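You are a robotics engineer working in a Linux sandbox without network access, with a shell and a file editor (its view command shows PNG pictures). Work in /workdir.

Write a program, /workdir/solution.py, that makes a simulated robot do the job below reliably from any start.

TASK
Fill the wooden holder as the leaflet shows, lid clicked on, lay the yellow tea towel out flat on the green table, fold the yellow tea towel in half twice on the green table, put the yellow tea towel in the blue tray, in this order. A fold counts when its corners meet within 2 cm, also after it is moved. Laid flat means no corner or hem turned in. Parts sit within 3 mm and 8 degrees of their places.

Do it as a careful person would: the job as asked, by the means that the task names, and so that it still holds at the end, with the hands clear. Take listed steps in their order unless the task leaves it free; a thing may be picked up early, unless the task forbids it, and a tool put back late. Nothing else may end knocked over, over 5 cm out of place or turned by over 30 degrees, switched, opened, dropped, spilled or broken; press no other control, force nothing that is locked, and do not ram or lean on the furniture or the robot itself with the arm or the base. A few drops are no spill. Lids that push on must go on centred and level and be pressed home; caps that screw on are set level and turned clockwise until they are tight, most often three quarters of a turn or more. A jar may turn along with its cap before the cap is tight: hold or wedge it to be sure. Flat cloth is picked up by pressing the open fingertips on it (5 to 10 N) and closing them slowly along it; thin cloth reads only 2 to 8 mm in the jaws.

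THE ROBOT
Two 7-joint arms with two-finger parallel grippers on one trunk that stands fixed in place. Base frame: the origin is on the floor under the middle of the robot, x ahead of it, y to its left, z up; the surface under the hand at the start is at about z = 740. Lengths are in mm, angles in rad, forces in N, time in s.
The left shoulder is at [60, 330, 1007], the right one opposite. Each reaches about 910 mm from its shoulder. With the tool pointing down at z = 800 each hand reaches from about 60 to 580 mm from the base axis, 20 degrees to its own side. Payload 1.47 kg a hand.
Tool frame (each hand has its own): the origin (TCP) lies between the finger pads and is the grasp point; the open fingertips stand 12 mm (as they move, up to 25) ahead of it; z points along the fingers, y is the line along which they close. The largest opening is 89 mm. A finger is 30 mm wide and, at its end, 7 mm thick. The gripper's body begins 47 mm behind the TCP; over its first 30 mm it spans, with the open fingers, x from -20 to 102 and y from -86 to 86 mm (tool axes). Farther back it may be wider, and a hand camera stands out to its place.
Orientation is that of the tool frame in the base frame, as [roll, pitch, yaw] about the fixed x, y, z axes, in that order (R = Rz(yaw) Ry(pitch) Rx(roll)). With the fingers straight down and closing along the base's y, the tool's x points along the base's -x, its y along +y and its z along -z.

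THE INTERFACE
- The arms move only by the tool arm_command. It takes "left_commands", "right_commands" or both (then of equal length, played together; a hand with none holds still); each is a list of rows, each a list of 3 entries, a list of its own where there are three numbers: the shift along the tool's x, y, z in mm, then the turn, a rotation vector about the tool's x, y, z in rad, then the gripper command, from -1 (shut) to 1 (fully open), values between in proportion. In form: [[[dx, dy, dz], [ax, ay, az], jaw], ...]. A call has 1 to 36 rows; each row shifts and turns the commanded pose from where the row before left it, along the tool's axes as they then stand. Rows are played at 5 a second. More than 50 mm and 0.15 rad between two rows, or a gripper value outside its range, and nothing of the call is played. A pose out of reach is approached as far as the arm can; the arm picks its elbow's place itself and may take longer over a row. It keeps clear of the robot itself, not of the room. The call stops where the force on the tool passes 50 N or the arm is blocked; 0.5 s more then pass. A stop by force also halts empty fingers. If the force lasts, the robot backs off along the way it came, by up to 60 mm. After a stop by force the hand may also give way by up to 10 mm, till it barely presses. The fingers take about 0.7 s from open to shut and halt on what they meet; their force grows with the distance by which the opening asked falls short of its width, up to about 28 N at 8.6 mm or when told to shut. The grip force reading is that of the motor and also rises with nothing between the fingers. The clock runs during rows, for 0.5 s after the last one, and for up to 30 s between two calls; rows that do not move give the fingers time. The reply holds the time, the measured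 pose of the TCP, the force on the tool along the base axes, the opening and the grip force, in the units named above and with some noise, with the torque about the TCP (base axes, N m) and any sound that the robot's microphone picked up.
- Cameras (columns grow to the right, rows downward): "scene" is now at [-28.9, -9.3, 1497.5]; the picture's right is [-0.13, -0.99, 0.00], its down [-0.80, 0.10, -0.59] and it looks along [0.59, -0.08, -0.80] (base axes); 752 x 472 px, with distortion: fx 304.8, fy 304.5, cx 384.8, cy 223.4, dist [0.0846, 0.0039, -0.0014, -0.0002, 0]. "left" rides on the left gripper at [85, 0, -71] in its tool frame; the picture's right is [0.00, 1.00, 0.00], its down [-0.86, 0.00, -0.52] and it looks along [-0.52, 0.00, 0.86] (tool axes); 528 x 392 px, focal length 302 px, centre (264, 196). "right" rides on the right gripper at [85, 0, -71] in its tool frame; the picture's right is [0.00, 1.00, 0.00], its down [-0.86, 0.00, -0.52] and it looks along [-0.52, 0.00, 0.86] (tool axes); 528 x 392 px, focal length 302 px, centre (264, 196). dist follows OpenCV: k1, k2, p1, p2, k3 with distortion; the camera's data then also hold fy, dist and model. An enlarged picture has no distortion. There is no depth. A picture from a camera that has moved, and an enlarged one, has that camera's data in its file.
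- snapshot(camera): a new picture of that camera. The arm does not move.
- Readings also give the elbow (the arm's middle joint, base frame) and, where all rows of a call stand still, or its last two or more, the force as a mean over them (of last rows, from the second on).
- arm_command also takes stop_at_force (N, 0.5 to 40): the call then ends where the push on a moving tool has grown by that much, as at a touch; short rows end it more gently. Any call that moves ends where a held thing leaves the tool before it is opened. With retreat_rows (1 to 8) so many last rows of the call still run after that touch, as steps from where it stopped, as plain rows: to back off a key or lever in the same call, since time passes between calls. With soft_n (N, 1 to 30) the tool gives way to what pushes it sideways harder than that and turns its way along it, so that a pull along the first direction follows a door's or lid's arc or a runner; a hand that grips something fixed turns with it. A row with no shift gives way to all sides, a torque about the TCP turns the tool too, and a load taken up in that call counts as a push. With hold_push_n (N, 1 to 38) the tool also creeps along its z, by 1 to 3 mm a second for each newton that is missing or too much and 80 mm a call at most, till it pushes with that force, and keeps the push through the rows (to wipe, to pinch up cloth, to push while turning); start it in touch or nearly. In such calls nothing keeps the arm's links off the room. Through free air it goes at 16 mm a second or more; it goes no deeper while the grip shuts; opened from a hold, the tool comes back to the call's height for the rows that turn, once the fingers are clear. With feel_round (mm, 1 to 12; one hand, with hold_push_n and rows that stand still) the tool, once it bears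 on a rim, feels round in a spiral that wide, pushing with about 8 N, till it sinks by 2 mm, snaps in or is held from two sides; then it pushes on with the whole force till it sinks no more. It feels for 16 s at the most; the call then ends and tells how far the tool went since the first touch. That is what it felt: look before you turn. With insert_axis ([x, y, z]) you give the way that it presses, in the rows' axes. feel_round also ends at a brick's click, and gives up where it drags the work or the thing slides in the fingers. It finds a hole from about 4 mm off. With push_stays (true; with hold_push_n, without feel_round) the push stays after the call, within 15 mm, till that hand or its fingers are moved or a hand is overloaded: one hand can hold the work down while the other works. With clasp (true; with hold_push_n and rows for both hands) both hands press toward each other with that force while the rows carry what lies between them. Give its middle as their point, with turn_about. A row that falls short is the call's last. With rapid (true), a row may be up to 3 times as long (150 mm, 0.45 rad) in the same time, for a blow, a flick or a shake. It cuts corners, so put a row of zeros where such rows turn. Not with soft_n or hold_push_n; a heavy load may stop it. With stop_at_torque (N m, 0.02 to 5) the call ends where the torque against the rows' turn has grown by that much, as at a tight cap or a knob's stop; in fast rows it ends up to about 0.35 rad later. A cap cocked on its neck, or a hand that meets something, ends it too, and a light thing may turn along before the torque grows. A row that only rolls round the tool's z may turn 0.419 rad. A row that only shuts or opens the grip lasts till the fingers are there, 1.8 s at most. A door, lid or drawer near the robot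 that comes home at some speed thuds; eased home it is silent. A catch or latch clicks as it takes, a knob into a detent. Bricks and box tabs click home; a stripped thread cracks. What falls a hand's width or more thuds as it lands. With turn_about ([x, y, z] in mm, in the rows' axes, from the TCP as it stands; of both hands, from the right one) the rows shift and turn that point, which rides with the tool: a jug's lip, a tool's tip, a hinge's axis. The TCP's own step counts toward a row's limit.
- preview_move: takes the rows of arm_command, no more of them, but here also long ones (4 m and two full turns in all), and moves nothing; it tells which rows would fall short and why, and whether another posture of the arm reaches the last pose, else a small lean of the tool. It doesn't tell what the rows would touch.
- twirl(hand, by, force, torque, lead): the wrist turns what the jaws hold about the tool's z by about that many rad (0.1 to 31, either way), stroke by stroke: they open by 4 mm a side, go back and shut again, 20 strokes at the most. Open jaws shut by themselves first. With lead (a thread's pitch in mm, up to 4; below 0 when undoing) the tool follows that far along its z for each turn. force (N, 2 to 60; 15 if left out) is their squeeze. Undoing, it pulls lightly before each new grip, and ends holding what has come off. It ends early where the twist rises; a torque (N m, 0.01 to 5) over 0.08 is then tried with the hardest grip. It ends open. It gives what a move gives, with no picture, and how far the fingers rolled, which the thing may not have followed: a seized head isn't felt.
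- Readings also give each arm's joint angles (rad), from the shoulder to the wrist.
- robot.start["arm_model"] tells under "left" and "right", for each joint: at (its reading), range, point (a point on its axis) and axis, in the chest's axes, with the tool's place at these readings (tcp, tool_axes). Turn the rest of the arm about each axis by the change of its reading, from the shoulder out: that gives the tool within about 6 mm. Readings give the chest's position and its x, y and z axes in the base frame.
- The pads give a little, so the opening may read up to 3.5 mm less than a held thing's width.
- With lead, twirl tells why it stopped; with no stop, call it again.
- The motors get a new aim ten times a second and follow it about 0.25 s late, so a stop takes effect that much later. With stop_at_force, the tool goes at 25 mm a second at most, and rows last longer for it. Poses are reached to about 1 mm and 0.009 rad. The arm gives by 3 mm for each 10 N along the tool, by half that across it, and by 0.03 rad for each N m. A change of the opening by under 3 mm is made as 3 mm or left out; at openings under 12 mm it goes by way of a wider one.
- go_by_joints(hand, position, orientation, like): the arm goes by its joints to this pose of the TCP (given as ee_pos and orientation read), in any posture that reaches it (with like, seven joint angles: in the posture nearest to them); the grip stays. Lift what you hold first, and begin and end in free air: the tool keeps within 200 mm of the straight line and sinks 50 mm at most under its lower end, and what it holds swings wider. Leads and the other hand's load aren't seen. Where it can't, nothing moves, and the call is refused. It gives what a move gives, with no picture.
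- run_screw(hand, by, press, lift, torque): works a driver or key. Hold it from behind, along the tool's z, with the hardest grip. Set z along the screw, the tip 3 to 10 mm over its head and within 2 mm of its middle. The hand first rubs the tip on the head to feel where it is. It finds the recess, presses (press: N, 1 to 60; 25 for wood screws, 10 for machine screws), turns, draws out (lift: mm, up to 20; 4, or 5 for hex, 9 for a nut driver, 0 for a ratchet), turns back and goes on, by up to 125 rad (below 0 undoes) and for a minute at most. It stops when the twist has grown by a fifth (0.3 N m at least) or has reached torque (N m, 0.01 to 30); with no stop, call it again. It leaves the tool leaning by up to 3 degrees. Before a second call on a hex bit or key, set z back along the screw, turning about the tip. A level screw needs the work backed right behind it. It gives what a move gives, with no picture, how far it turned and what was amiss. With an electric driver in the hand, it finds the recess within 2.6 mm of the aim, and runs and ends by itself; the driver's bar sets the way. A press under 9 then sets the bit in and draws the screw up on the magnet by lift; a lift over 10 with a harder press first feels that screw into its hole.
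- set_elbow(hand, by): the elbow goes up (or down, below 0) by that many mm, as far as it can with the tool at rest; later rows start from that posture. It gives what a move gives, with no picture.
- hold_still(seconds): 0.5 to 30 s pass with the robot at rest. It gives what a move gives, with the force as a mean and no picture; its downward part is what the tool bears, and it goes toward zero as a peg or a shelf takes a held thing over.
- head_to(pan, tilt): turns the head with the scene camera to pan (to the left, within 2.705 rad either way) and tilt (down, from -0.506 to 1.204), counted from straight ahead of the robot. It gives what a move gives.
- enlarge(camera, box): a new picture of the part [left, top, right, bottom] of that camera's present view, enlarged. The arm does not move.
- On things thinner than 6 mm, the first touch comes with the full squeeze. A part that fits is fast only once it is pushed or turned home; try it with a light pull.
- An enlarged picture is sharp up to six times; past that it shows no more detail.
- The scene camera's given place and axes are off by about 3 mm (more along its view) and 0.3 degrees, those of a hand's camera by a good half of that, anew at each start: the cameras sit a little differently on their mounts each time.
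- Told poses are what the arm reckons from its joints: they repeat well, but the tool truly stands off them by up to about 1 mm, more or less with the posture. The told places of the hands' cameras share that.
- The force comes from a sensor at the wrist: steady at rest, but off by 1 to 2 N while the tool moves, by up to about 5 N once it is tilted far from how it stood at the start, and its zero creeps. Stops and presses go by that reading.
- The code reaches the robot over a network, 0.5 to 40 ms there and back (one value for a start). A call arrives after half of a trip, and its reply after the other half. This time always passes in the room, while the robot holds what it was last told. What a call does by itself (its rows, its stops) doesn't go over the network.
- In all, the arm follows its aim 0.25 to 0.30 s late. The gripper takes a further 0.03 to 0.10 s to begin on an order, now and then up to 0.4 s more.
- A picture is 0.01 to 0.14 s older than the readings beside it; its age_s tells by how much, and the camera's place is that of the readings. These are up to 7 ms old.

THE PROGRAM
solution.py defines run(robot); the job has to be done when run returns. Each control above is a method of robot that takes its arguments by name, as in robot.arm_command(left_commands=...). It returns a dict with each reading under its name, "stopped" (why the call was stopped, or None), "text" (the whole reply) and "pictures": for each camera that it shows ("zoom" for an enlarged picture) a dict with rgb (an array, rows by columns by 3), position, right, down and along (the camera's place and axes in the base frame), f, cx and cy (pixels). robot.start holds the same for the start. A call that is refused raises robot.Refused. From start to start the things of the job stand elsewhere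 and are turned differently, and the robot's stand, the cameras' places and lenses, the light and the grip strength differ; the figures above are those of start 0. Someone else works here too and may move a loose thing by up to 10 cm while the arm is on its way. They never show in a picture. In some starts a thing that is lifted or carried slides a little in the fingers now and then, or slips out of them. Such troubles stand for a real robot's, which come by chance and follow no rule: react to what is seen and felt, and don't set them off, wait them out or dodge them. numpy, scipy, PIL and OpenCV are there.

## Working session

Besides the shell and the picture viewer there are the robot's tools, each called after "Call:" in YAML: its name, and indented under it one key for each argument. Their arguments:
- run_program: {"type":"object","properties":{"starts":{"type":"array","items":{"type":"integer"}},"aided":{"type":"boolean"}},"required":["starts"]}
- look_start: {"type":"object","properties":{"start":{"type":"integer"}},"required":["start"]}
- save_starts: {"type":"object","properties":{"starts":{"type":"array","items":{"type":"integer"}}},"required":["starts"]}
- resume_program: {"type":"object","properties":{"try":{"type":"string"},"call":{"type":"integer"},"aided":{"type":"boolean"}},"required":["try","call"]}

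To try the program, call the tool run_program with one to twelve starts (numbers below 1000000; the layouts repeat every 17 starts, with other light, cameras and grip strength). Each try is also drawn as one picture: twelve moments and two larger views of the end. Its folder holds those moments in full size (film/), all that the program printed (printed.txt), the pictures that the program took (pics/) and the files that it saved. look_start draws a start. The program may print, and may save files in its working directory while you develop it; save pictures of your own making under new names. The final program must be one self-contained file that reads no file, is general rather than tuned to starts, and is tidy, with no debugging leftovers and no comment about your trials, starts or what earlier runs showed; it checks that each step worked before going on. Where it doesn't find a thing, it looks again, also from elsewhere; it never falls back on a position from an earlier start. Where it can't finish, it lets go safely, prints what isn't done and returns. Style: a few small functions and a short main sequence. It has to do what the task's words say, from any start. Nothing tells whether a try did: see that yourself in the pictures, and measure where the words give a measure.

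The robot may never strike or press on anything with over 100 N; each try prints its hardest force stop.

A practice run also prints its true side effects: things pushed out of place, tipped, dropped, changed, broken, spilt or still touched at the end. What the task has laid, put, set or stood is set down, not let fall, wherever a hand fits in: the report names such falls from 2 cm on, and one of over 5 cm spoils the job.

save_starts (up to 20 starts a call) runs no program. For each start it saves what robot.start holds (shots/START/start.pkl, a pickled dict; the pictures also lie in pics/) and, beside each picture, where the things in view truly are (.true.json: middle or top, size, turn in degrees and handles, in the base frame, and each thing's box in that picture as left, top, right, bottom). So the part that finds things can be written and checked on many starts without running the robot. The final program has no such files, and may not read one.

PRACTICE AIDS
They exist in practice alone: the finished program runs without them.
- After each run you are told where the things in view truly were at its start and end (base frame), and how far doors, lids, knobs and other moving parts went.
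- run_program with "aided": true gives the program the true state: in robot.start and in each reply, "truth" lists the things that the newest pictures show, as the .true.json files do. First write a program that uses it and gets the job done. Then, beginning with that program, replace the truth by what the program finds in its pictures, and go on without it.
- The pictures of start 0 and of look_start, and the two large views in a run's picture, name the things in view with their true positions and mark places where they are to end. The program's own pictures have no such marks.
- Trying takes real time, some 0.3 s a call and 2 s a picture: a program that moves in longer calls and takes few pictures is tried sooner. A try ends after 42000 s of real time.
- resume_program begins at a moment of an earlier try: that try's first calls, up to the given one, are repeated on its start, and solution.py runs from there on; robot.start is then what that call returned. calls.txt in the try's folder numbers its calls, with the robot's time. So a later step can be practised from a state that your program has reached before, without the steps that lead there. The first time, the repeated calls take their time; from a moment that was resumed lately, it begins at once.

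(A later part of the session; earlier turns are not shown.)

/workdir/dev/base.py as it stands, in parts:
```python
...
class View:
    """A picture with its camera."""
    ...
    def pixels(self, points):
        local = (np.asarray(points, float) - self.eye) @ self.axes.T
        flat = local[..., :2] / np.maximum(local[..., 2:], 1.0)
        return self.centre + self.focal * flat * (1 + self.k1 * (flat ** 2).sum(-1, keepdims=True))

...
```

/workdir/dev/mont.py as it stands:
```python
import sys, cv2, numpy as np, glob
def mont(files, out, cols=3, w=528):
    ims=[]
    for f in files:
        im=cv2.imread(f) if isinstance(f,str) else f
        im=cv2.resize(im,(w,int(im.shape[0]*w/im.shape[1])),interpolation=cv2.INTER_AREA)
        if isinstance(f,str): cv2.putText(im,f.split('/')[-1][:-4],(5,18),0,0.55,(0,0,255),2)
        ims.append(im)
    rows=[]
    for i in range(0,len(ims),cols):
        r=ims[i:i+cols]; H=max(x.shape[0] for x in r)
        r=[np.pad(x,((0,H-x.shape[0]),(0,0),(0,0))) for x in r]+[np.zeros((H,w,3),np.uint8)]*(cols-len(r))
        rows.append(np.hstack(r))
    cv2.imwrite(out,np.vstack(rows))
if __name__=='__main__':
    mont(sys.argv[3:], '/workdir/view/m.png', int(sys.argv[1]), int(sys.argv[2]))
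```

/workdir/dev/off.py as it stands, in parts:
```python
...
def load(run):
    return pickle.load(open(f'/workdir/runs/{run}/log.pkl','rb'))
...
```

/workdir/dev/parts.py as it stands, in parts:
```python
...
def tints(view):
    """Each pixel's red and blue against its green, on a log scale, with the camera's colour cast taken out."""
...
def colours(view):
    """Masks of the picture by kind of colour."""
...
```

```bash
cd /workdir/runs; grep -n "^TRY" -A1 042_start102/solution.py 039_start85/solution.py 043_start104/solution.py; for s in 102 104 106 108 110 112 114 115 118; do echo == $s; grep -A12 "STAGE 2" 042_start$s/notes.txt | grep -E "PINCHED|RIDGE|folded|FOLD2" | cut -c1-170; done
```

```text
042_start102/solution.py:1215:TRY = dict(force=8, until=14, gap2=78, in2=35, nod=0.4, lift=52, slide=8, ahead=75, deep=47, rub=4, open=78,
042_start102/solution.py-1216-           way=[(-190, 52, 0), (-60, 52, 0), (-10, 24, 0), (50, 20, 0)])
--
039_start85/solution.py:1174:TRY = dict(force=8, until=14, gap2=78, in2=35, nod=0.4, lift=52, slide=6)
039_start85/solution.py-1175-TRAY = np.array([299.0, 229.0])
--
043_start104/solution.py:1215:TRY = dict(force=8, until=14, gap2=78, fgap=78, in2=35, nod=0.4, slide=8, ahead=75, seq=1, lift=16, bal=0, lag=0,
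043_start104/solution.py-1216-           deep=40, pgap=66, puntil=14, pnod=0.3, open=66, away=0, low=18, past=10, pdrift=1)
== 102
[592 1092s] PINCHED left+right 78 14 8 ok [4.0, 4.4] [4.0, 4.4] [-0.2   0.24 -0.05] [-0.21 -0.   -0.  ]
[594 1093s] RIDGE left true [-118.  120.  145. -115.] w 4.0 4.4
[600 1108s]   folded 161.3 4.0 4.4 [[419, -38, 742], [412, -37, 747], [381, -54, 741], [414, -42, 745]] open 0.25 top 784.0 sides [ 9. 36. 35.  7.] diag [41.  6.]
[608 1119s] FOLD2 area 42 [216. 157. 211. 196.] [0.54, 0.32, 0.24, 0.23, 0.03] [[419, -38, 741], [413, -37, 748], [381, -54, 741], [414, -42, 746]] open 0.28 top 767.0 si
== 104
[328 564s] PINCHED left+right 78 14 8 ok [4.1, 5.1] [4.1, 5.1] [-0.2   0.24 -0.05] [-0.2 -0.  -0. ]
[330 565s] RIDGE left true [-117.  117.  115. -108.] w 4.1 5.1
[336 580s]   folded 162.2 3.5 4.9 [[416, 18, 742], [413, 19, 743], [414, 17, 745], [423, 21, 741]] open 0.23 top 783.0 sides [ 3.  3. 11.  8.] diag [ 4. 10.]
[344 590s] FOLD2 area 39 [224. 161. 224. 165.] [0.77, 0.77, 0.7, 0.38] [[415, 18, 742], [413, 19, 743], [416, 17, 745], [422, 21, 741]] open 0.26 top 754.0 sides [2. 4. 8
== 106
[421 826s] PINCHED left+right 78 14 8 ok [4.7, 4.3] [4.7, 3.9] [-0.18  0.24 -0.04] [-0.18  0.    0.  ]
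[423 827s] RIDGE left true [ 113. -135. -117.  117.] w 4.7 3.9
[429 841s]   folded 159.91 4.7 3.9 [[468, 81, 741], [437, 55, 741], [473, 78, 741], [465, 75, 744]] open 0.24 top 786.0 sides [40. 43.  9.  7.] diag [ 6. 35.]
[437 852s] FOLD2 area 41 [206. 156. 221. 196.] [0.66, 0.41, 0.13, 0.06, 0.03] [[468, 81, 741], [437, 55, 741], [473, 78, 741], [465, 75, 745]] open 0.28 top 765.0 sides [
== 108
[522 1028s] PINCHED right+left 78 14 8 ok [12.8, 4.8] [12.5, 4.8] [0.15 0.25 0.04] [ 0.15 -0.01 -0.  ]
[524 1028s] RIDGE right true [-131.  118.  120. -126.] w 12.5 4.8
[530 1045s]   folded 163.8 4.5 4.5 [[282, -178, 744], [307, -198, 747], [308, -201, 749], [312, -197, 741]] open 0.25 top 784.0 sides [32.  4. 10. 36.] diag [35.  8.]
[538 1057s] FOLD2 area 41 [212. 189. 226. 156.] [0.85, 0.71, 0.48, 0.06, 0.04] [[283, -178, 744], [308, -198, 748], [309, -201, 749], [312, -197, 741]] open 0.27 top 758.
[651 1327s] PINCHED right+left 78 14 8 ok [4.5, 6.8] [4.0, 6.8] [0.19 0.24 0.05] [ 0.2 -0.  -0. ]
[653 1328s] RIDGE right true [ 111. -123. -137.  112.] w 4.0 6.8
[659 1344s]   folded 164.34 6.5 4.0 [[310, -204, 750], [315, -199, 743], [295, -192, 741], [310, -201, 745]] open 0.23 top 779.0 sides [10. 21. 18.  6.] diag [21.  6.]
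[667 1357s] FOLD2 area 38 [220. 180. 226. 140.] [0.8, 0.68, 0.61, 0.09, 0.05] [[310, -203, 750], [315, -199, 743], [295, -192, 741], [310, -201, 745]] open 0.26 top 768.0
== 110
[364 650s] PINCHED left+right 78 14 8 ok [4.0, 4.0] [4.0, 4.0] [-0.2   0.25 -0.06] [-0.2  0.  -0. ]
[366 651s] RIDGE left true [-119.  117.  119. -100.] w 4.0 4.0
[372 666s]   folded 160.55 4.0 4.0 [[310, 59, 741], [312, 63, 744], [312, 62, 746], [326, 66, 741]] open 0.22 top 784.0 sides [ 5.  2. 15. 17.] diag [ 6. 15.]
[380 677s] FOLD2 area 39 [226. 163. 211. 167.] [0.83, 0.8, 0.53, 0.25] [[310, 59, 741], [312, 63, 744], [314, 61, 746], [326, 66, 741]] open 0.25 top 766.0 sides [ 5.  3.
== 112
[350 600s] PINCHED right+left 78 14 8 ok [4.9, 4.9] [4.9, 4.9] [0.19 0.25 0.05] [0.19 0.05 0.01]
[352 601s] RIDGE right true [ 121. -120. -123.  117.] w 4.9 4.9
[358 616s]   folded 167.77 4.5 4.9 [[461, -343, 742], [463, -333, 741], [473, -345, 741], [465, -347, 745]] open 0.22 top 788.0 sides [10. 16.  9.  6.] diag [12. 15.]
[366 627s] FOLD2 area 38 [228. 164. 228. 140.] [0.6, 0.45, 0.45, 0.24] [[460, -343, 742], [463, -333, 741], [473, -345, 741], [465, -347, 745]] open 0.25 top 761.0 sides 
[630 1263s] PINCHED right+left 78 14 8 ok [6.3, 5.9] [4.5, 5.9] [0.18 0.25 0.04] [0.19 0.05 0.01]
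[632 1264s] RIDGE right true [-104.  118.  119.  -98.] w 4.5 5.9
[638 1279s]   folded 165.9 4.5 4.5 [[470, -347, 741], [468, -342, 742], [467, -346, 743], [483, -349, 741]] open 0.22 top 789.0 sides [ 5.  4. 16. 13.] diag [ 4. 17.]
[646 1290s] FOLD2 area 39 [221. 166. 224. 158.] [0.7, 0.62, 0.59, 0.55] [[469, -347, 741], [467, -341, 743], [468, -346, 744], [483, -349, 741]] open 0.26 top 763.0 sides
== 114
[405 775s] PINCHED left+right 78 14 8 ok [4.0, 3.6] [4.0, 3.6] [-0.2   0.24 -0.06] [-0.2  0.   0. ]
[407 776s] RIDGE left true [-119.   94.  117. -117.] w 4.0 3.6
[413 791s]   folded 167.66 4.0 3.6 [[374, 56, 742], [387, 58, 763], [362, 52, 747], [368, 50, 742]] open 0.23 top 785.0 sides [25. 30.  8.  8.] diag [14. 29.]
[421 802s] FOLD2 area 38 [223. 143. 222. 168.] [0.69, 0.44, 0.36, 0.08] [[373, 55, 742], [387, 58, 763], [362, 52, 747], [367, 50, 743]] open 0.26 top 769.0 sides [25. 30
== 115
[619 1259s] PINCHED right+left 78 14 8 ok [6.8, 4.4] [6.8, 4.4] [0.19 0.25 0.05] [ 0.19 -0.    0.  ]
[621 1260s] RIDGE right true [-123.  121.  119. -117.] w 6.8 4.4
[627 1276s]   folded 166.85 4.4 6.0 [[308, -288, 741], [308, -288, 743], [312, -291, 744], [321, -289, 741]] open 0.23 top 783.0 sides [ 2.  5. 10. 13.] diag [ 6. 13.]
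[635 1288s] FOLD2 area 38 [222. 152. 228. 158.] [0.76, 0.72, 0.65, 0.57] [[307, -287, 742], [308, -288, 744], [312, -290, 745], [320, -289, 741]] open 0.25 top 766.0 side
== 118
[497 951s] PINCHED left+right 78 14 8 ok [4.3, 4.3] [4.3, 4.3] [-0.25  0.24 -0.06] [-0.25 -0.    0.  ]
[499 952s] RIDGE left true [-114.  122.  136. -109.] w 4.3 4.3
[505 966s]   folded 162.95 4.3 4.1 [[423, 6, 741], [411, 1, 744], [395, -6, 741], [422, 0, 742]] open 0.23 top 783.0 sides [13. 18. 28.  6.] diag [30. 11.]
[513 977s] FOLD2 area 39 [220. 146. 216. 182.] [0.78, 0.71, 0.35, 0.23] [[423, 6, 741], [411, 1, 744], [395, -6, 741], [421, 0, 742]] open 0.26 top 762.0 sides [13. 18. 2
```

```bash
cd /workdir/runs; grep -h "PART1 DONE" 0[34]*/notes.txt | sed 's/.*\]//' | sort | uniq -c; grep -h "\] check " 0[34]*/notes.txt | python3 -c "
import sys,re,collections,numpy as np
D=collections.defaultdict(list)
for l in sys.stdin:
    m=re.match(r'.*check (.*) \[(.*)\] (\S+)',l); v=np.array(m.group(2).split(),float); D[m.group(1)].append((np.hypot(*v[:2]),float(m.group(3))))
for k,v in D.items():
    v=np.array(v); print(k,len(v),'off max',np.sort(v[:,0])[-3:].round(1),'share min',np.sort(v[:,1])[:5])
"; grep -l TROUBLE 0[34]*/notes.txt | while read f; do echo $f $(grep TROUBLE $f | cut -c1-100); done
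```

```text
     33 
     11  set()
round stamp 11 off max [0.8 0.9 0.9] share min [0.57 0.58 0.6  0.63 0.64]
square stamp 11 off max [0.9 1.  1.3] share min [0.61 0.62 0.63 0.65 0.67]
triangular stamp 11 off max [0.9 1.  1.1] share min [0.64 0.68 0.71 0.71 0.73]
oblong stamp 11 off max [1.  1.1 1.4] share min [0.65 0.73 0.77 0.78 0.78]
tiny ring 11 off max [1. 1. 1.] share min [0.56 0.59 0.61 0.62 0.64]
lid 11 off max [1.2 1.3 1.3] share min [0.77 0.79 0.83 0.84 0.84]
033_start51/notes.txt [477 901s] TROUBLE the towel does not lie flat
033_start52/notes.txt [487 885s] TROUBLE the towel does not lie flat
033_start53/notes.txt [456 862s] TROUBLE the towel does not lie flat
033_start56/notes.txt [470 880s] TROUBLE the towel does not lie flat
033_start59/notes.txt [524 936s] TROUBLE the towel does not lie flat
033_start62/notes.txt [580 1028s] TROUBLE the towel does not lie flat
034_start68/notes.txt [587 1138s] TROUBLE the towel does not lie flat
034_start69/notes.txt [556 1150s] TROUBLE the towel does not lie flat
034_start71/notes.txt [66 85s] TROUBLE the medium ring is nowhere to be seen
034_start72/notes.txt [526 1102s] TROUBLE the towel does not lie flat
034_start74/notes.txt [535 1091s] TROUBLE the towel does not lie flat
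034_start77/notes.txt [516 1060s] TROUBLE the towel does not lie flat
034_start78/notes.txt [534 1096s] TROUBLE the towel does not lie flat
034_start80/notes.txt [70 68s] TROUBLE the large ring is not in the holder
034_start81/notes.txt [553 1089s] TROUBLE the towel does not lie flat
034_start82/notes.txt [529 1084s] TROUBLE the towel does not lie flat
034_start83/notes.txt [556 1125s] TROUBLE the towel does not lie flat
034_start84/notes.txt [523 1077s] TROUBLE the towel does not lie flat
039_start100/notes.txt [705 1345s] TROUBLE the towel does not lie flat
039_start86/notes.txt [550 1162s] TROUBLE the towel does not lie flat
039_start87/notes.txt [587 1228s] TROUBLE the towel does not lie flat
039_start89/notes.txt [576 1198s] TROUBLE the towel does not lie flat
039_start91/notes.txt [470 809s] TROUBLE the towel is not folded and in the tray
039_start93/notes.txt [106 123s] TROUBLE the tiny ring is nowhere to be seen
039_start94/notes.txt [580 1207s] TROUBLE the towel does not lie flat
039_start98/notes.txt [582 1195s] TROUBLE the towel does not lie flat
042_start102/notes.txt [815 1612s] TROUBLE the towel does not lie flat
042_start103/notes.txt [693 1504s] TROUBLE the towel does not lie flat
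042_start106/notes.txt [695 1501s] TROUBLE the towel does not lie flat
042_start108/notes.txt [723 1488s] TROUBLE the towel does not lie flat
042_start111/notes.txt [58 76s] TROUBLE the medium ring is nowhere to be seen
042_start114/notes.txt [687 1492s] TROUBLE the towel does not lie flat
042_start118/notes.txt [716 1507s] TROUBLE the towel does not lie flat
```

```bash
cd /workdir/runs; cut -c1-260 042_start111/notes.txt | tail -32; ls 042_start111/pics | tail -30
```

```text
[7 14s] holder [761.54 278.7  727.17   4.7    0.     0.  ] [759.22 285.6  740.62   4.7    0.     0.  ]
[10 16s] inspect large ring [625.42 209.09 739.59   0.  ] 0.97
[12 18s] pregrasp [0.95 0.24 0.   0.  ] 0.56 [-0.21  0.04 -0.01]
[19 26s]    free fit [-1.15 -0.57 -0.71  0.   -2.51 -0.49] 0.54
[19 26s] compare part [-0.24 -0.57  0.01  0.   -1.76 -0.97] 0.53 holder [ 0.5  -0.27 -0.51  0.08] 0.98
[23 33s] down [-0.9  -0.04] [ 0.43 -0.31  0.31] [-0.1  0.2  0.1] 58.5 stopped in row 11 (left hand): the force on the tool changed
[28 37s] inspect medium ring [517.78 405.58 740.     0.  ] 1.0
[30 39s] pregrasp [-0.28  0.31  0.    0.  ] 0.76 [0.16 0.04 0.01]
[35 47s] SLIPPED 38.4 [695.5 374.9] stopped in row 10 (left hand): the held thing left the tool; the commanded pose is now the measured one
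[38 49s] fallen [636.63 492.89 699.54   5.24   0.08  -0.06] 0.42 [{'name': 'medium pastry ring', 'centre': [672.0, 309.0, 765.0], 'size': [49.0, 49.0, 16.0], 'yaw': -122.0, 'tilt': 90, 'foot_top_z': [731.0, 799.0]}]
[40 54s] fallen [647.59 466.61 703.44   2.09  -0.04   0.04] 0.7 [{'name': 'medium pastry ring', 'centre': [672.0, 309.0, 765.0], 'size': [49.0, 49.0, 16.0], 'yaw': -122.0, 'tilt': 90, 'foot_top_z': [731.0, 799.0]}]
[41 54s]    fallen close [648.34 465.96 704.17   2.09   0.     0.  ] 0.79
[43 58s] nothing at [648.34 465.96] medium ring
[45 60s] nothing at [612.63 202.  ] medium ring
[58 76s] TROUBLE the medium ring is nowhere to be seen
032_left.json
032_left.png
033_zoom.json
033_zoom.png
036_left.json
036_left.png
045_left.json
045_left.png
048_left.json
048_left.png
049_zoom.json
049_zoom.png
051_left.json
051_left.png
054_left.json
054_left.png
056_scene.json
056_scene.png
057_zoom.json
057_zoom.png
059_left.json
059_left.png
062_left.json
062_left.png
064_left.json
064_left.png
067_left.json
067_left.png
069_left.json
069_left.png
```

```bash
cd /workdir/runs/042_start111/pics; python3 -c "
import cv2,numpy as np
ims=[cv2.resize(cv2.imread(f),(528,392)) for f in ['045_left.png','048_left.png','051_left.png','057_zoom.png','062_left.png','064_left.png']]
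cv2.imwrite('/workdir/view/m.png',np.vstack([np.hstack(ims[:3]),np.hstack(ims[3:])]))"
```

```text
(no output)
```

View /workdir/view/m.png

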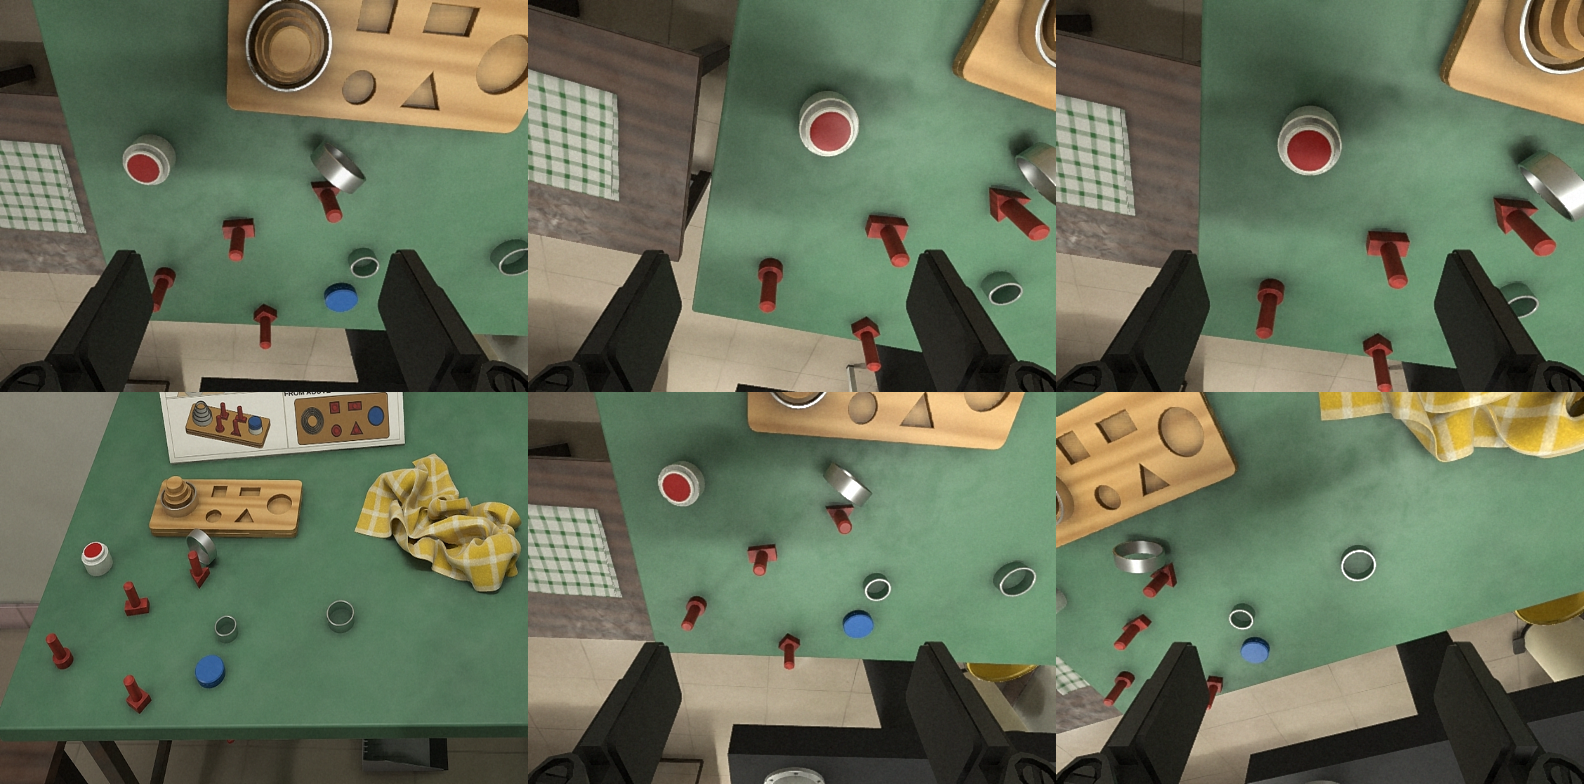

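```bash
cd /workdir/runs; ls -d 03[3-9]_* 042_* | wc -l; for f in $(grep -l SLIPPED 0[2-4]*/notes.txt); do echo == $f; grep -A1 -E "SLIPPED" $f | grep -E "SLIPPED|fallen \[" | sed -e 's/stopped in.*//' -e "s/'size.*'tilt'/tilt/" | cut -c1-220; done; ls /workdir/dev
```

```text
52
== 026_start17/notes.txt
[52 65s] SLIPPED 29.4 [553.5 498.8] 
[55 67s] fallen [556.16 495.74 746.39   2.09  -0.02  -0.01] 0.5 [{'name': 'small pastry ring', 'centre': [554.0, 496.0, 748.0], tilt: 0, 'foot_top_z': [740.0, 756.0]}]
== 026_start21/notes.txt
[52 68s] SLIPPED 29.7 [557.1 506.4] 
[55 70s] fallen [557.13 516.5  743.3    0.    -0.02  -0.01] 0.5 [{'name': 'small pastry ring', 'centre': [559.0, 519.0, 748.0], tilt: 0, 'foot_top_z': [740.0, 756.0]}]
== 026_start22/notes.txt
[16 24s] SLIPPED 48.0 [528.5 385.3] 
[19 26s] fallen [537.75 365.13 746.18   2.09  -0.01  -0.01] 0.5 [{'name': 'large pastry ring', 'centre': [535.0, 366.0, 748.0], tilt: 0, 'foot_top_z': [740.0, 756.0]}]
== 026_start33/notes.txt
[71 89s] SLIPPED 20.4 [494.8 230.1] 
[74 91s] fallen [384.78 212.76 737.89   5.24   0.08  -0.06] 0.5 [{'name': 'tiny pastry ring', 'centre': [388.0, 215.0, 748.0], tilt: 0, 'foot_top_z': [740.0, 756.0]}]
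== 029_start41/notes.txt
[35 44s] SLIPPED 38.7 [626.1 448.9] 
[38 46s] fallen [622.54 473.49 740.35   0.     0.07  -0.  ] 0.7 [{'name': 'medium pastry ring', 'centre': [624.0, 476.0, 748.0], tilt: 0, 'foot_top_z': [740.0, 756.0]}]
== 029_start46/notes.txt
[70 89s] SLIPPED 20.7 [368.9 382.5] 
[73 91s] fallen [377.5  356.44 744.94   2.09  -0.02  -0.01] 0.5 [{'name': 'tiny pastry ring', 'centre': [375.0, 354.0, 748.0], tilt: 180, 'foot_top_z': [740.0, 756.0]}]
== 033_start55/notes.txt
[71 90s] SLIPPED 20.8 [594.7 312.1] 
[74 92s] fallen [565.55 276.01 741.93   0.     0.05  -0.  ] 0.47 [{'name': 'tiny pastry ring', 'centre': [564.0, 276.0, 748.0], tilt: 0, 'foot_top_z': [740.0, 756.0]}]
== 033_start59/notes.txt
[214 245s] SLIPPED 30.0 [561.6 281.7] 
== 033_start62/notes.txt
[183 212s] SLIPPED 23.7 [518.4  87. ] None
[186 215s] fallen [518.32  87.32 737.23   2.07  -0.    -0.  ] 1.0 [{'name': 'oblong cake stamp', 'centre': [520.0, 86.0, 765.0], tilt: 0, 'foot_top_z': [740.0, 790.0]}]
== 034_start69/notes.txt
[81 98s] SLIPPED 20.7 [550.4 466.2] 
[84 100s] fallen [552.82 462.08 745.34   1.05   0.07   0.01] 0.51 [{'name': 'tiny pastry ring', 'centre': [549.0, 463.0, 748.0], tilt: 180, 'foot_top_z': [740.0, 756.0]}]
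[191 226s] SLIPPED 29.6 [357.9 444.7] 
[194 228s] fallen [350.43 478.9  734.38   4.19   0.02  -0.02] 0.72 [{'name': 'dye pot', 'centre': [351.0, 480.0, 755.0], tilt: 0, 'foot_top_z': [740.0, 753.0]}]
== 034_start71/notes.txt
[35 45s] SLIPPED 38.7 [582.5 461.1] 
== 034_start78/notes.txt
[70 89s] SLIPPED 20.8 [460.6  17.9] 
[73 90s] fallen [478.56  72.77 742.17   4.71  -0.    -0.04] 0.54 [{'name': 'tiny pastry ring', 'centre': [477.0, 72.0, 748.0], tilt: 180, 'foot_top_z': [740.0, 756.0]}]
== 034_start80/notes.txt
[17 24s] SLIPPED 47.9 [609.7 291.6] 
[20 25s] fallen [608.55 257.23 739.01   0.     0.01  -0.04] 0.62 [{'name': 'large pastry ring', 'centre': [609.0, 257.0, 748.0], tilt: 0, 'foot_top_z': [740.0, 756.0]}]
== 035_start71/notes.txt
[0 45s] SLIPPED 38.7 [582.7 461.2] 
== 036_start80/notes.txt
[0 24s] SLIPPED 47.9 [609.7 291.7] 
[3 26s] fallen [608.3  257.7  740.79   5.24  -0.01  -0.01] 0.55 [{'name': 'large pastry ring', 'centre': [609.0, 257.0, 748.0], tilt: 0, 'foot_top_z': [740.0, 756.0]}]
== 037_start71/notes.txt
[0 46s] SLIPPED 48.4 [612.5 463.3] None
== 038_start71/notes.txt
[0 46s] SLIPPED 0.0 [612.2 463.4] None
== 039_start100/notes.txt
[34 47s] SLIPPED 38.9 [472.8 443.8] 
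[37 48s] fallen [475.6  448.95 744.99   0.     0.03  -0.01] 0.55 [{'name': 'medium pastry ring', 'centre': [473.0, 450.0, 748.0], tilt: 0, 'foot_top_z': [740.0, 756.0]}]
[180 216s] SLIPPED 41.0 [622.  385.4] None
[183 218s] fallen [623.4  385.24 746.65   1.57  -0.03   0.  ] 0.5 [{'name': 'tiny pastry ring', 'centre': [621.0, 387.0, 748.0], tilt: 0, 'foot_top_z': [740.0, 756.0]}]
== 039_start85/notes.txt
[34 43s] SLIPPED 38.9 [437.6 253.7] 
[37 45s] fallen [440.17 258.11 745.6    3.67  -0.02   0.01] 0.5 [{'name': 'medium pastry ring', 'centre': [440.0, 258.0, 748.0], tilt: 0, 'foot_top_z': [740.0, 756.0]}]
== 042_start102/notes.txt
[248 284s] SLIPPED 23.5 [435.7 348.5] None
[251 286s] fallen [434.47 350.71 737.73   1.05  -0.     0.  ] 1.0 [{'name': 'oblong cake stamp', 'centre': [434.0, 349.0, 765.0], tilt: 0, 'foot_top_z': [740.0, 790.0]}]
== 042_start111/notes.txt
[35 47s] SLIPPED 38.4 [695.5 374.9] 
[38 49s] fallen [636.63 492.89 699.54   5.24   0.08  -0.06] 0.42 [{'name': 'medium pastry ring', 'centre': [672.0, 309.0, 765.0], tilt: 90, 'foot_top_z': [731.0, 799.0]}]
== 042_start112/notes.txt
[17 26s] SLIPPED 47.9 [739.6 276.4] 
[20 29s] fallen [709.99 240.79 754.3    0.     0.43  -0.01] 0.51 [{'name': 'large pastry ring', 'centre': [703.0, 240.0, 760.0], tilt: 26, 'foot_top_z': [735.0, 784.0]}]
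== 042_start115/notes.txt
[70 83s] SLIPPED 20.8 [309.   20.8] 
[73 85s] fallen [295.19   6.02 745.09   3.67  -0.02   0.01] 0.5 [{'name': 'tiny pastry ring', 'centre': [294.0, 7.0, 748.0], tilt: 0, 'foot_top_z': [740.0, 756.0]}]
base.py
build.sh
cloth.py
cloth0.py
cloth4.py
dbg.py
e1.py
e10.py
e11.py
e12.py
e13.py
e14.py
e15.py
e16.py
e17.py
e18.py
e19.py
e2.py
e3.py
e4.py
e5.py
e6.py
e7.py
e8.py
e9.py
edit.py
explib.py
fit.py
holder.py
holder0.py
kin.py
m1.py
m10.py
m11.py
m12.py
m13.py
m14.py
m15.py
m16.py
m17.py
m18.py
m19.py
m2.py
m20.py
m21.py
m22.py
m23.py
m24.py
m25.py
m26.py
m27.py
m28.py
m29.py
m3.py
m30.py
m31.py
m32.py
m33.py
m34.py
m35.py
m36.py
m37.py
m38.py
m4.py
m5.py
m6.py
m7.py
m8.py
m9.py
mock.py
mont.py
off.py
parts.py
towel.py
towel0.py
towel1.py
towel2.py
towel3.py
towel4.py
towel5.py
towel6.py
towel7.py
towel8.py
var.sh
```

```bash
cd /workdir/dev; cat m13.py off.py | head -70; cat > m39.py <<'EOF'
from m13 import *
ims=[]
for f in ['045_left','062_left','064_left']:
    import json
    j=json.load(open(f'/workdir/runs/042_start111/pics/{f}.json')); rgb=cv2.imread(f'/workdir/runs/042_start111/pics/{f}.png')[...,::-1].copy()
    v=View(dict(j,rgb=rgb)); c=colours(v); red,blue=tints(v)
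    px=v.pixels(np.array([672,309,765.])).astype(int); sl=np.s_[px[1]-50:px[1]+50,px[0]-50:px[0]+50]
    row=[rgb[...,::-1][sl]]+[np.uint8(np.clip(x,0,255))[sl][...,None].repeat(3,2) for x in (c['pale']*255,(red+0.5)*400,(blue+0.5)*400)]
    ims.append(np.hstack(row))
cv2.imwrite('/workdir/view/m.png',cv2.resize(np.vstack(ims),None,fx=3,fy=3))
EOF
python3 m39.py
```

```text
from off import *
def draw_cloth(v,c,truth=None,res=1.25,text=''):
    g=c.grid; im=np.uint8(np.nan_to_num(sample(v.rgb,v.pixels(at_height(g.xy,741)))))[...,::-1].copy()
    pts=g.xy[c.mask]
    def px(p): return tuple(int(x) for x in ((np.array(p[:2])-g.low)/g.cell)[::-1].round())
    if len(pts)<10: return im[::-1,::-1].copy()
    for p in c.outline()[::3]: cv2.circle(im,px(p),0,(255,0,255),-1)
    for k in c.corners: cv2.line(im,px(k.xy),px(k.xy+18*heading(k.outward)),(0,0,255) if k.quality>.4 else (255,0,0),2)
    if truth is not None:
        for p in truth: cv2.circle(im,px(p),5,(0,0,0),1)
    lo=np.maximum(((pts.min(0)-50-g.low)/g.cell).astype(int),0); hi=((pts.max(0)+50-g.low)/g.cell).astype(int)
    im=im[lo[0]:hi[0],lo[1]:hi[1]][::-1,::-1].copy()
    for k in c.corners:
        if k.quality>.1:
            u,w=px(k.xy+25*heading(k.outward)); cv2.putText(im,f'{k.quality:.2f}'[1:],(im.shape[1]-1-(u-lo[1])-12,im.shape[0]-1-(w-lo[0])+4),0,.45,(255,255,255),1)
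    cv2.putText(im,text,(3,14),0,.5,(255,255,255),1)
    return im
def sheet(ims,cols,out='/workdir/view/m.png',k=1.0):
    ims=[cv2.resize(i,None,fx=k,fy=k,interpolation=cv2.INTER_AREA) for i in ims]; rows=[]
    for i in range(0,len(ims),cols):
        r=ims[i:i+cols]; H=max(x.shape[0] for x in r); rows.append(np.hstack([np.pad(x,((0,H-x.shape[0]+3),(0,3),(0,0))) for x in r]))
    W=max(r.shape[1] for r in rows); cv2.imwrite(out,np.vstack([np.pad(r,((0,0),(0,W-r.shape[1]),(0,0))) for r in rows]))
if __name__=='__main__':
    ims=[]
    for run in ('008_start8','008_start12'):
        for d in loadlog(run):
            if d['tag'] in('released zoom','flat zoom','pile','corner','tip'):
                v=mkview(d); t0=time.time(); c=Cloth(v,(280,-400),(900,450)); T=np.array(d['truth']['own_corners'])
                print(d['tag'],round(time.time()-t0,2),[(round(k.quality,2),int(np.linalg.norm(T[:,:2]-k.xy,axis=1).min()),k.faults) for k in c.corners if k.quality>.12])
                ims.append(draw_cloth(v,c,T))
    sheet(ims,5)
import pickle, sys, glob, os, time
sys.path.insert(0,'/workdir/dev')
from mont import mont
for _f in ('base','fit','parts','holder','cloth','towel'):
    if os.path.exists(f'/workdir/dev/{_f}.py'): exec(compile(open(f'/workdir/dev/{_f}.py').read(),_f+'.py','exec'))
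def mkview(d):
    v=View.__new__(View)
    for k in ('rgb','eye','axes','focal','centre','k1'): setattr(v,k,d[k])
    return v
def load(run):
    return pickle.load(open(f'/workdir/runs/{run}/log.pkl','rb'))
def picview(path):
    import json
    d=json.load(open(path[:-4]+'.json')); d['rgb']=cv2.imread(path)[...,::-1].copy()
    return View(d)
def bgr(im): return np.ascontiguousarray(im[...,::-1])
def rectify(v,c,half,z,res,yaw=0):
    hx,hy=(half,half) if np.isscalar(half) else half
    xs=np.arange(-hx,hx,res)+res/2; ys=np.arange(-hy,hy,res)+res/2
    G=np.stack(np.meshgrid(xs,-ys),-1)
    P=at_height(turned(G,yaw)+np.array(c[:2]),z)
    px=v.pixels(P).astype(np.float32)
    return cv2.remap(v.rgb,px[...,0],px[...,1],cv2.INTER_CUBIC)
def dots(im,px,col=(0,255,255),k=1):
    for u,v in np.reshape(px,(-1,2)):
        if abs(u)<5000 and abs(v)<5000: cv2.circle(im,(int(round(((u+.5)*k-.5)*16)),int(round(((v+.5)*k-.5)*16))),12,col,-1,cv2.LINE_AA,4)
    return im
np.set_printoptions(precision=2,suppress=True,linewidth=170)
def loadlog(run):
    out=[]
    with open(f'/workdir/runs/{run}/log.pkl','rb') as f:
        while True:
            try: out.append(pickle.load(f))
            except EOFError: return out
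def note(*a): print(*[round(float(x), 2) if isinstance(x, (float, np.floating)) else x for x in a])
def keep(*a,**k): pass
```

View /workdir/view/m.png

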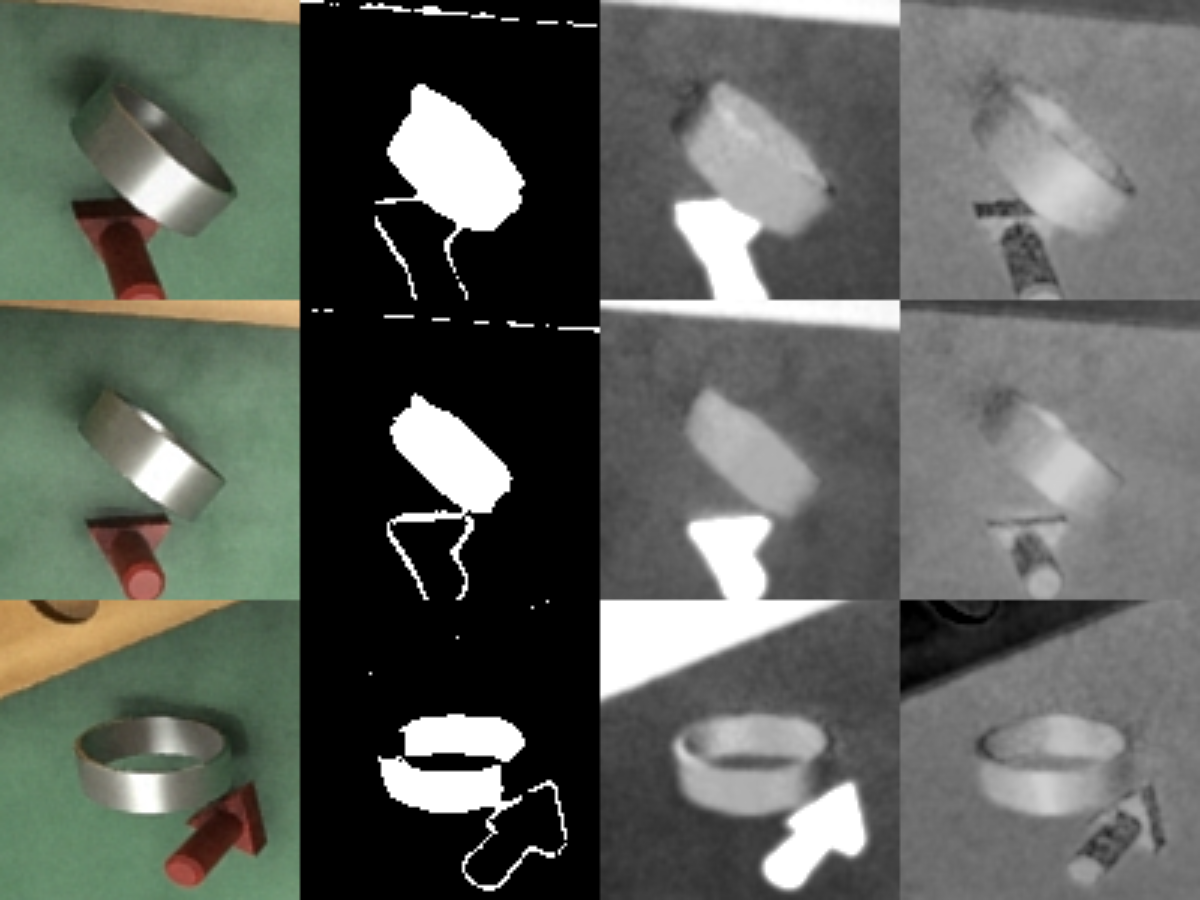

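```bash
cd /workdir/dev; grep -l "recover" e*.py; cat $(grep -l "recover" e*.py | tail -1); grep -l "fit_fallen" m*.py; cat $(grep -l "fit_fallen" m*.py | tail -1); sed -n 30,40p /workdir/runs/042_start111/calls.txt | cut -c1-150
```

```text
e17.py
def run(robot):
    robot = Tap(robot); rig = Rig(robot)
    first = rig.pose('left')[1] > 400
    front = 275. if first else 325.
    f = Filling(rig, (np.array([front, -590.]), np.array([front + 680, 590.])))
    f.holder = pose((615.5, 386), 739.5, 4.75) if first else pose((620.85, 408.1), 737.7, 4.67)
    f.levels = [739.5]; f.filled = RINGS[:int(first)]; part = RINGS[int(first)]; f.spots = {part.name: []}
    note(f.recover(part, pose((450, 400), 739.5, 0)))
    f.place([part])
    note('placed', f.is_seated(part, f.find_holder()))
m14.py
m32.py
from m13 import *
import re
# fallen parts: refit and compare with the truth
ims=[]; ALL={p.name:p for p in RINGS+STAMPS+[POT,LID]}
for f in sorted(glob.glob('/workdir/runs/*/notes.txt')):
    txt=open(f).read(); run=f.split('/')[-2]
    if 'fallen' not in txt or (sys.argv[1:] and not any(a in run for a in sys.argv[1:])): continue
    tr={int(m[1]):eval(m[2]) for m in re.finditer(r"\[(\d+) \d+s\] fallen .*?'centre': (\[.*?\])",txt)}
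    for k,d in enumerate([d for d in loadlog(run) if d['tag']=='fallen']):
        if 'holder' not in d or d['n'] not in tr: continue
        v=mkview(d); part=ALL[d['part']]; H=d['holder']
        others=[(ALL[n],pose(placed(H,ALL[n].seat),H[2]+ALL[n].seat[2],H[3])) for n in d['filled']]
        t0=time.time(); p,share=fit_fallen(v,part,d['xy'] if k%2==0 else np.array(tr[d['n']][:2]),130 if k%2==0 else 30,H,others)
        print(run,d['n'],part.name,'miss',(placed(p,[0,0,part.height/2])-tr[d['n']]).round(),p[4:],round(share,2),round(time.time()-t0,1))
        im=bgr(v.rgb); im[stencil(v,part,p)>0]//=np.uint8([9,9,1]); c=v.pixels(np.array(tr[d['n']],float)).astype(int)
        im=np.pad(im,((200,200),(200,200),(0,0)))[c[1]+120:c[1]+280,c[0]+120:c[0]+280]
        ims.append(cv2.resize(im,None,fx=1.5,fy=1.5))
sheet(ims,6)
30 39.1 s snapshot
31 40.5 s arm_command
32 41.8 s arm_command
33 43.2 s arm_command
34 44.6 s arm_command
35 47.1 s arm_command
36 48.0 s arm_command
37 49.2 s arm_command
38 49.2 s snapshot
39 53.9 s arm_command
40 53.9 s snapshot
```

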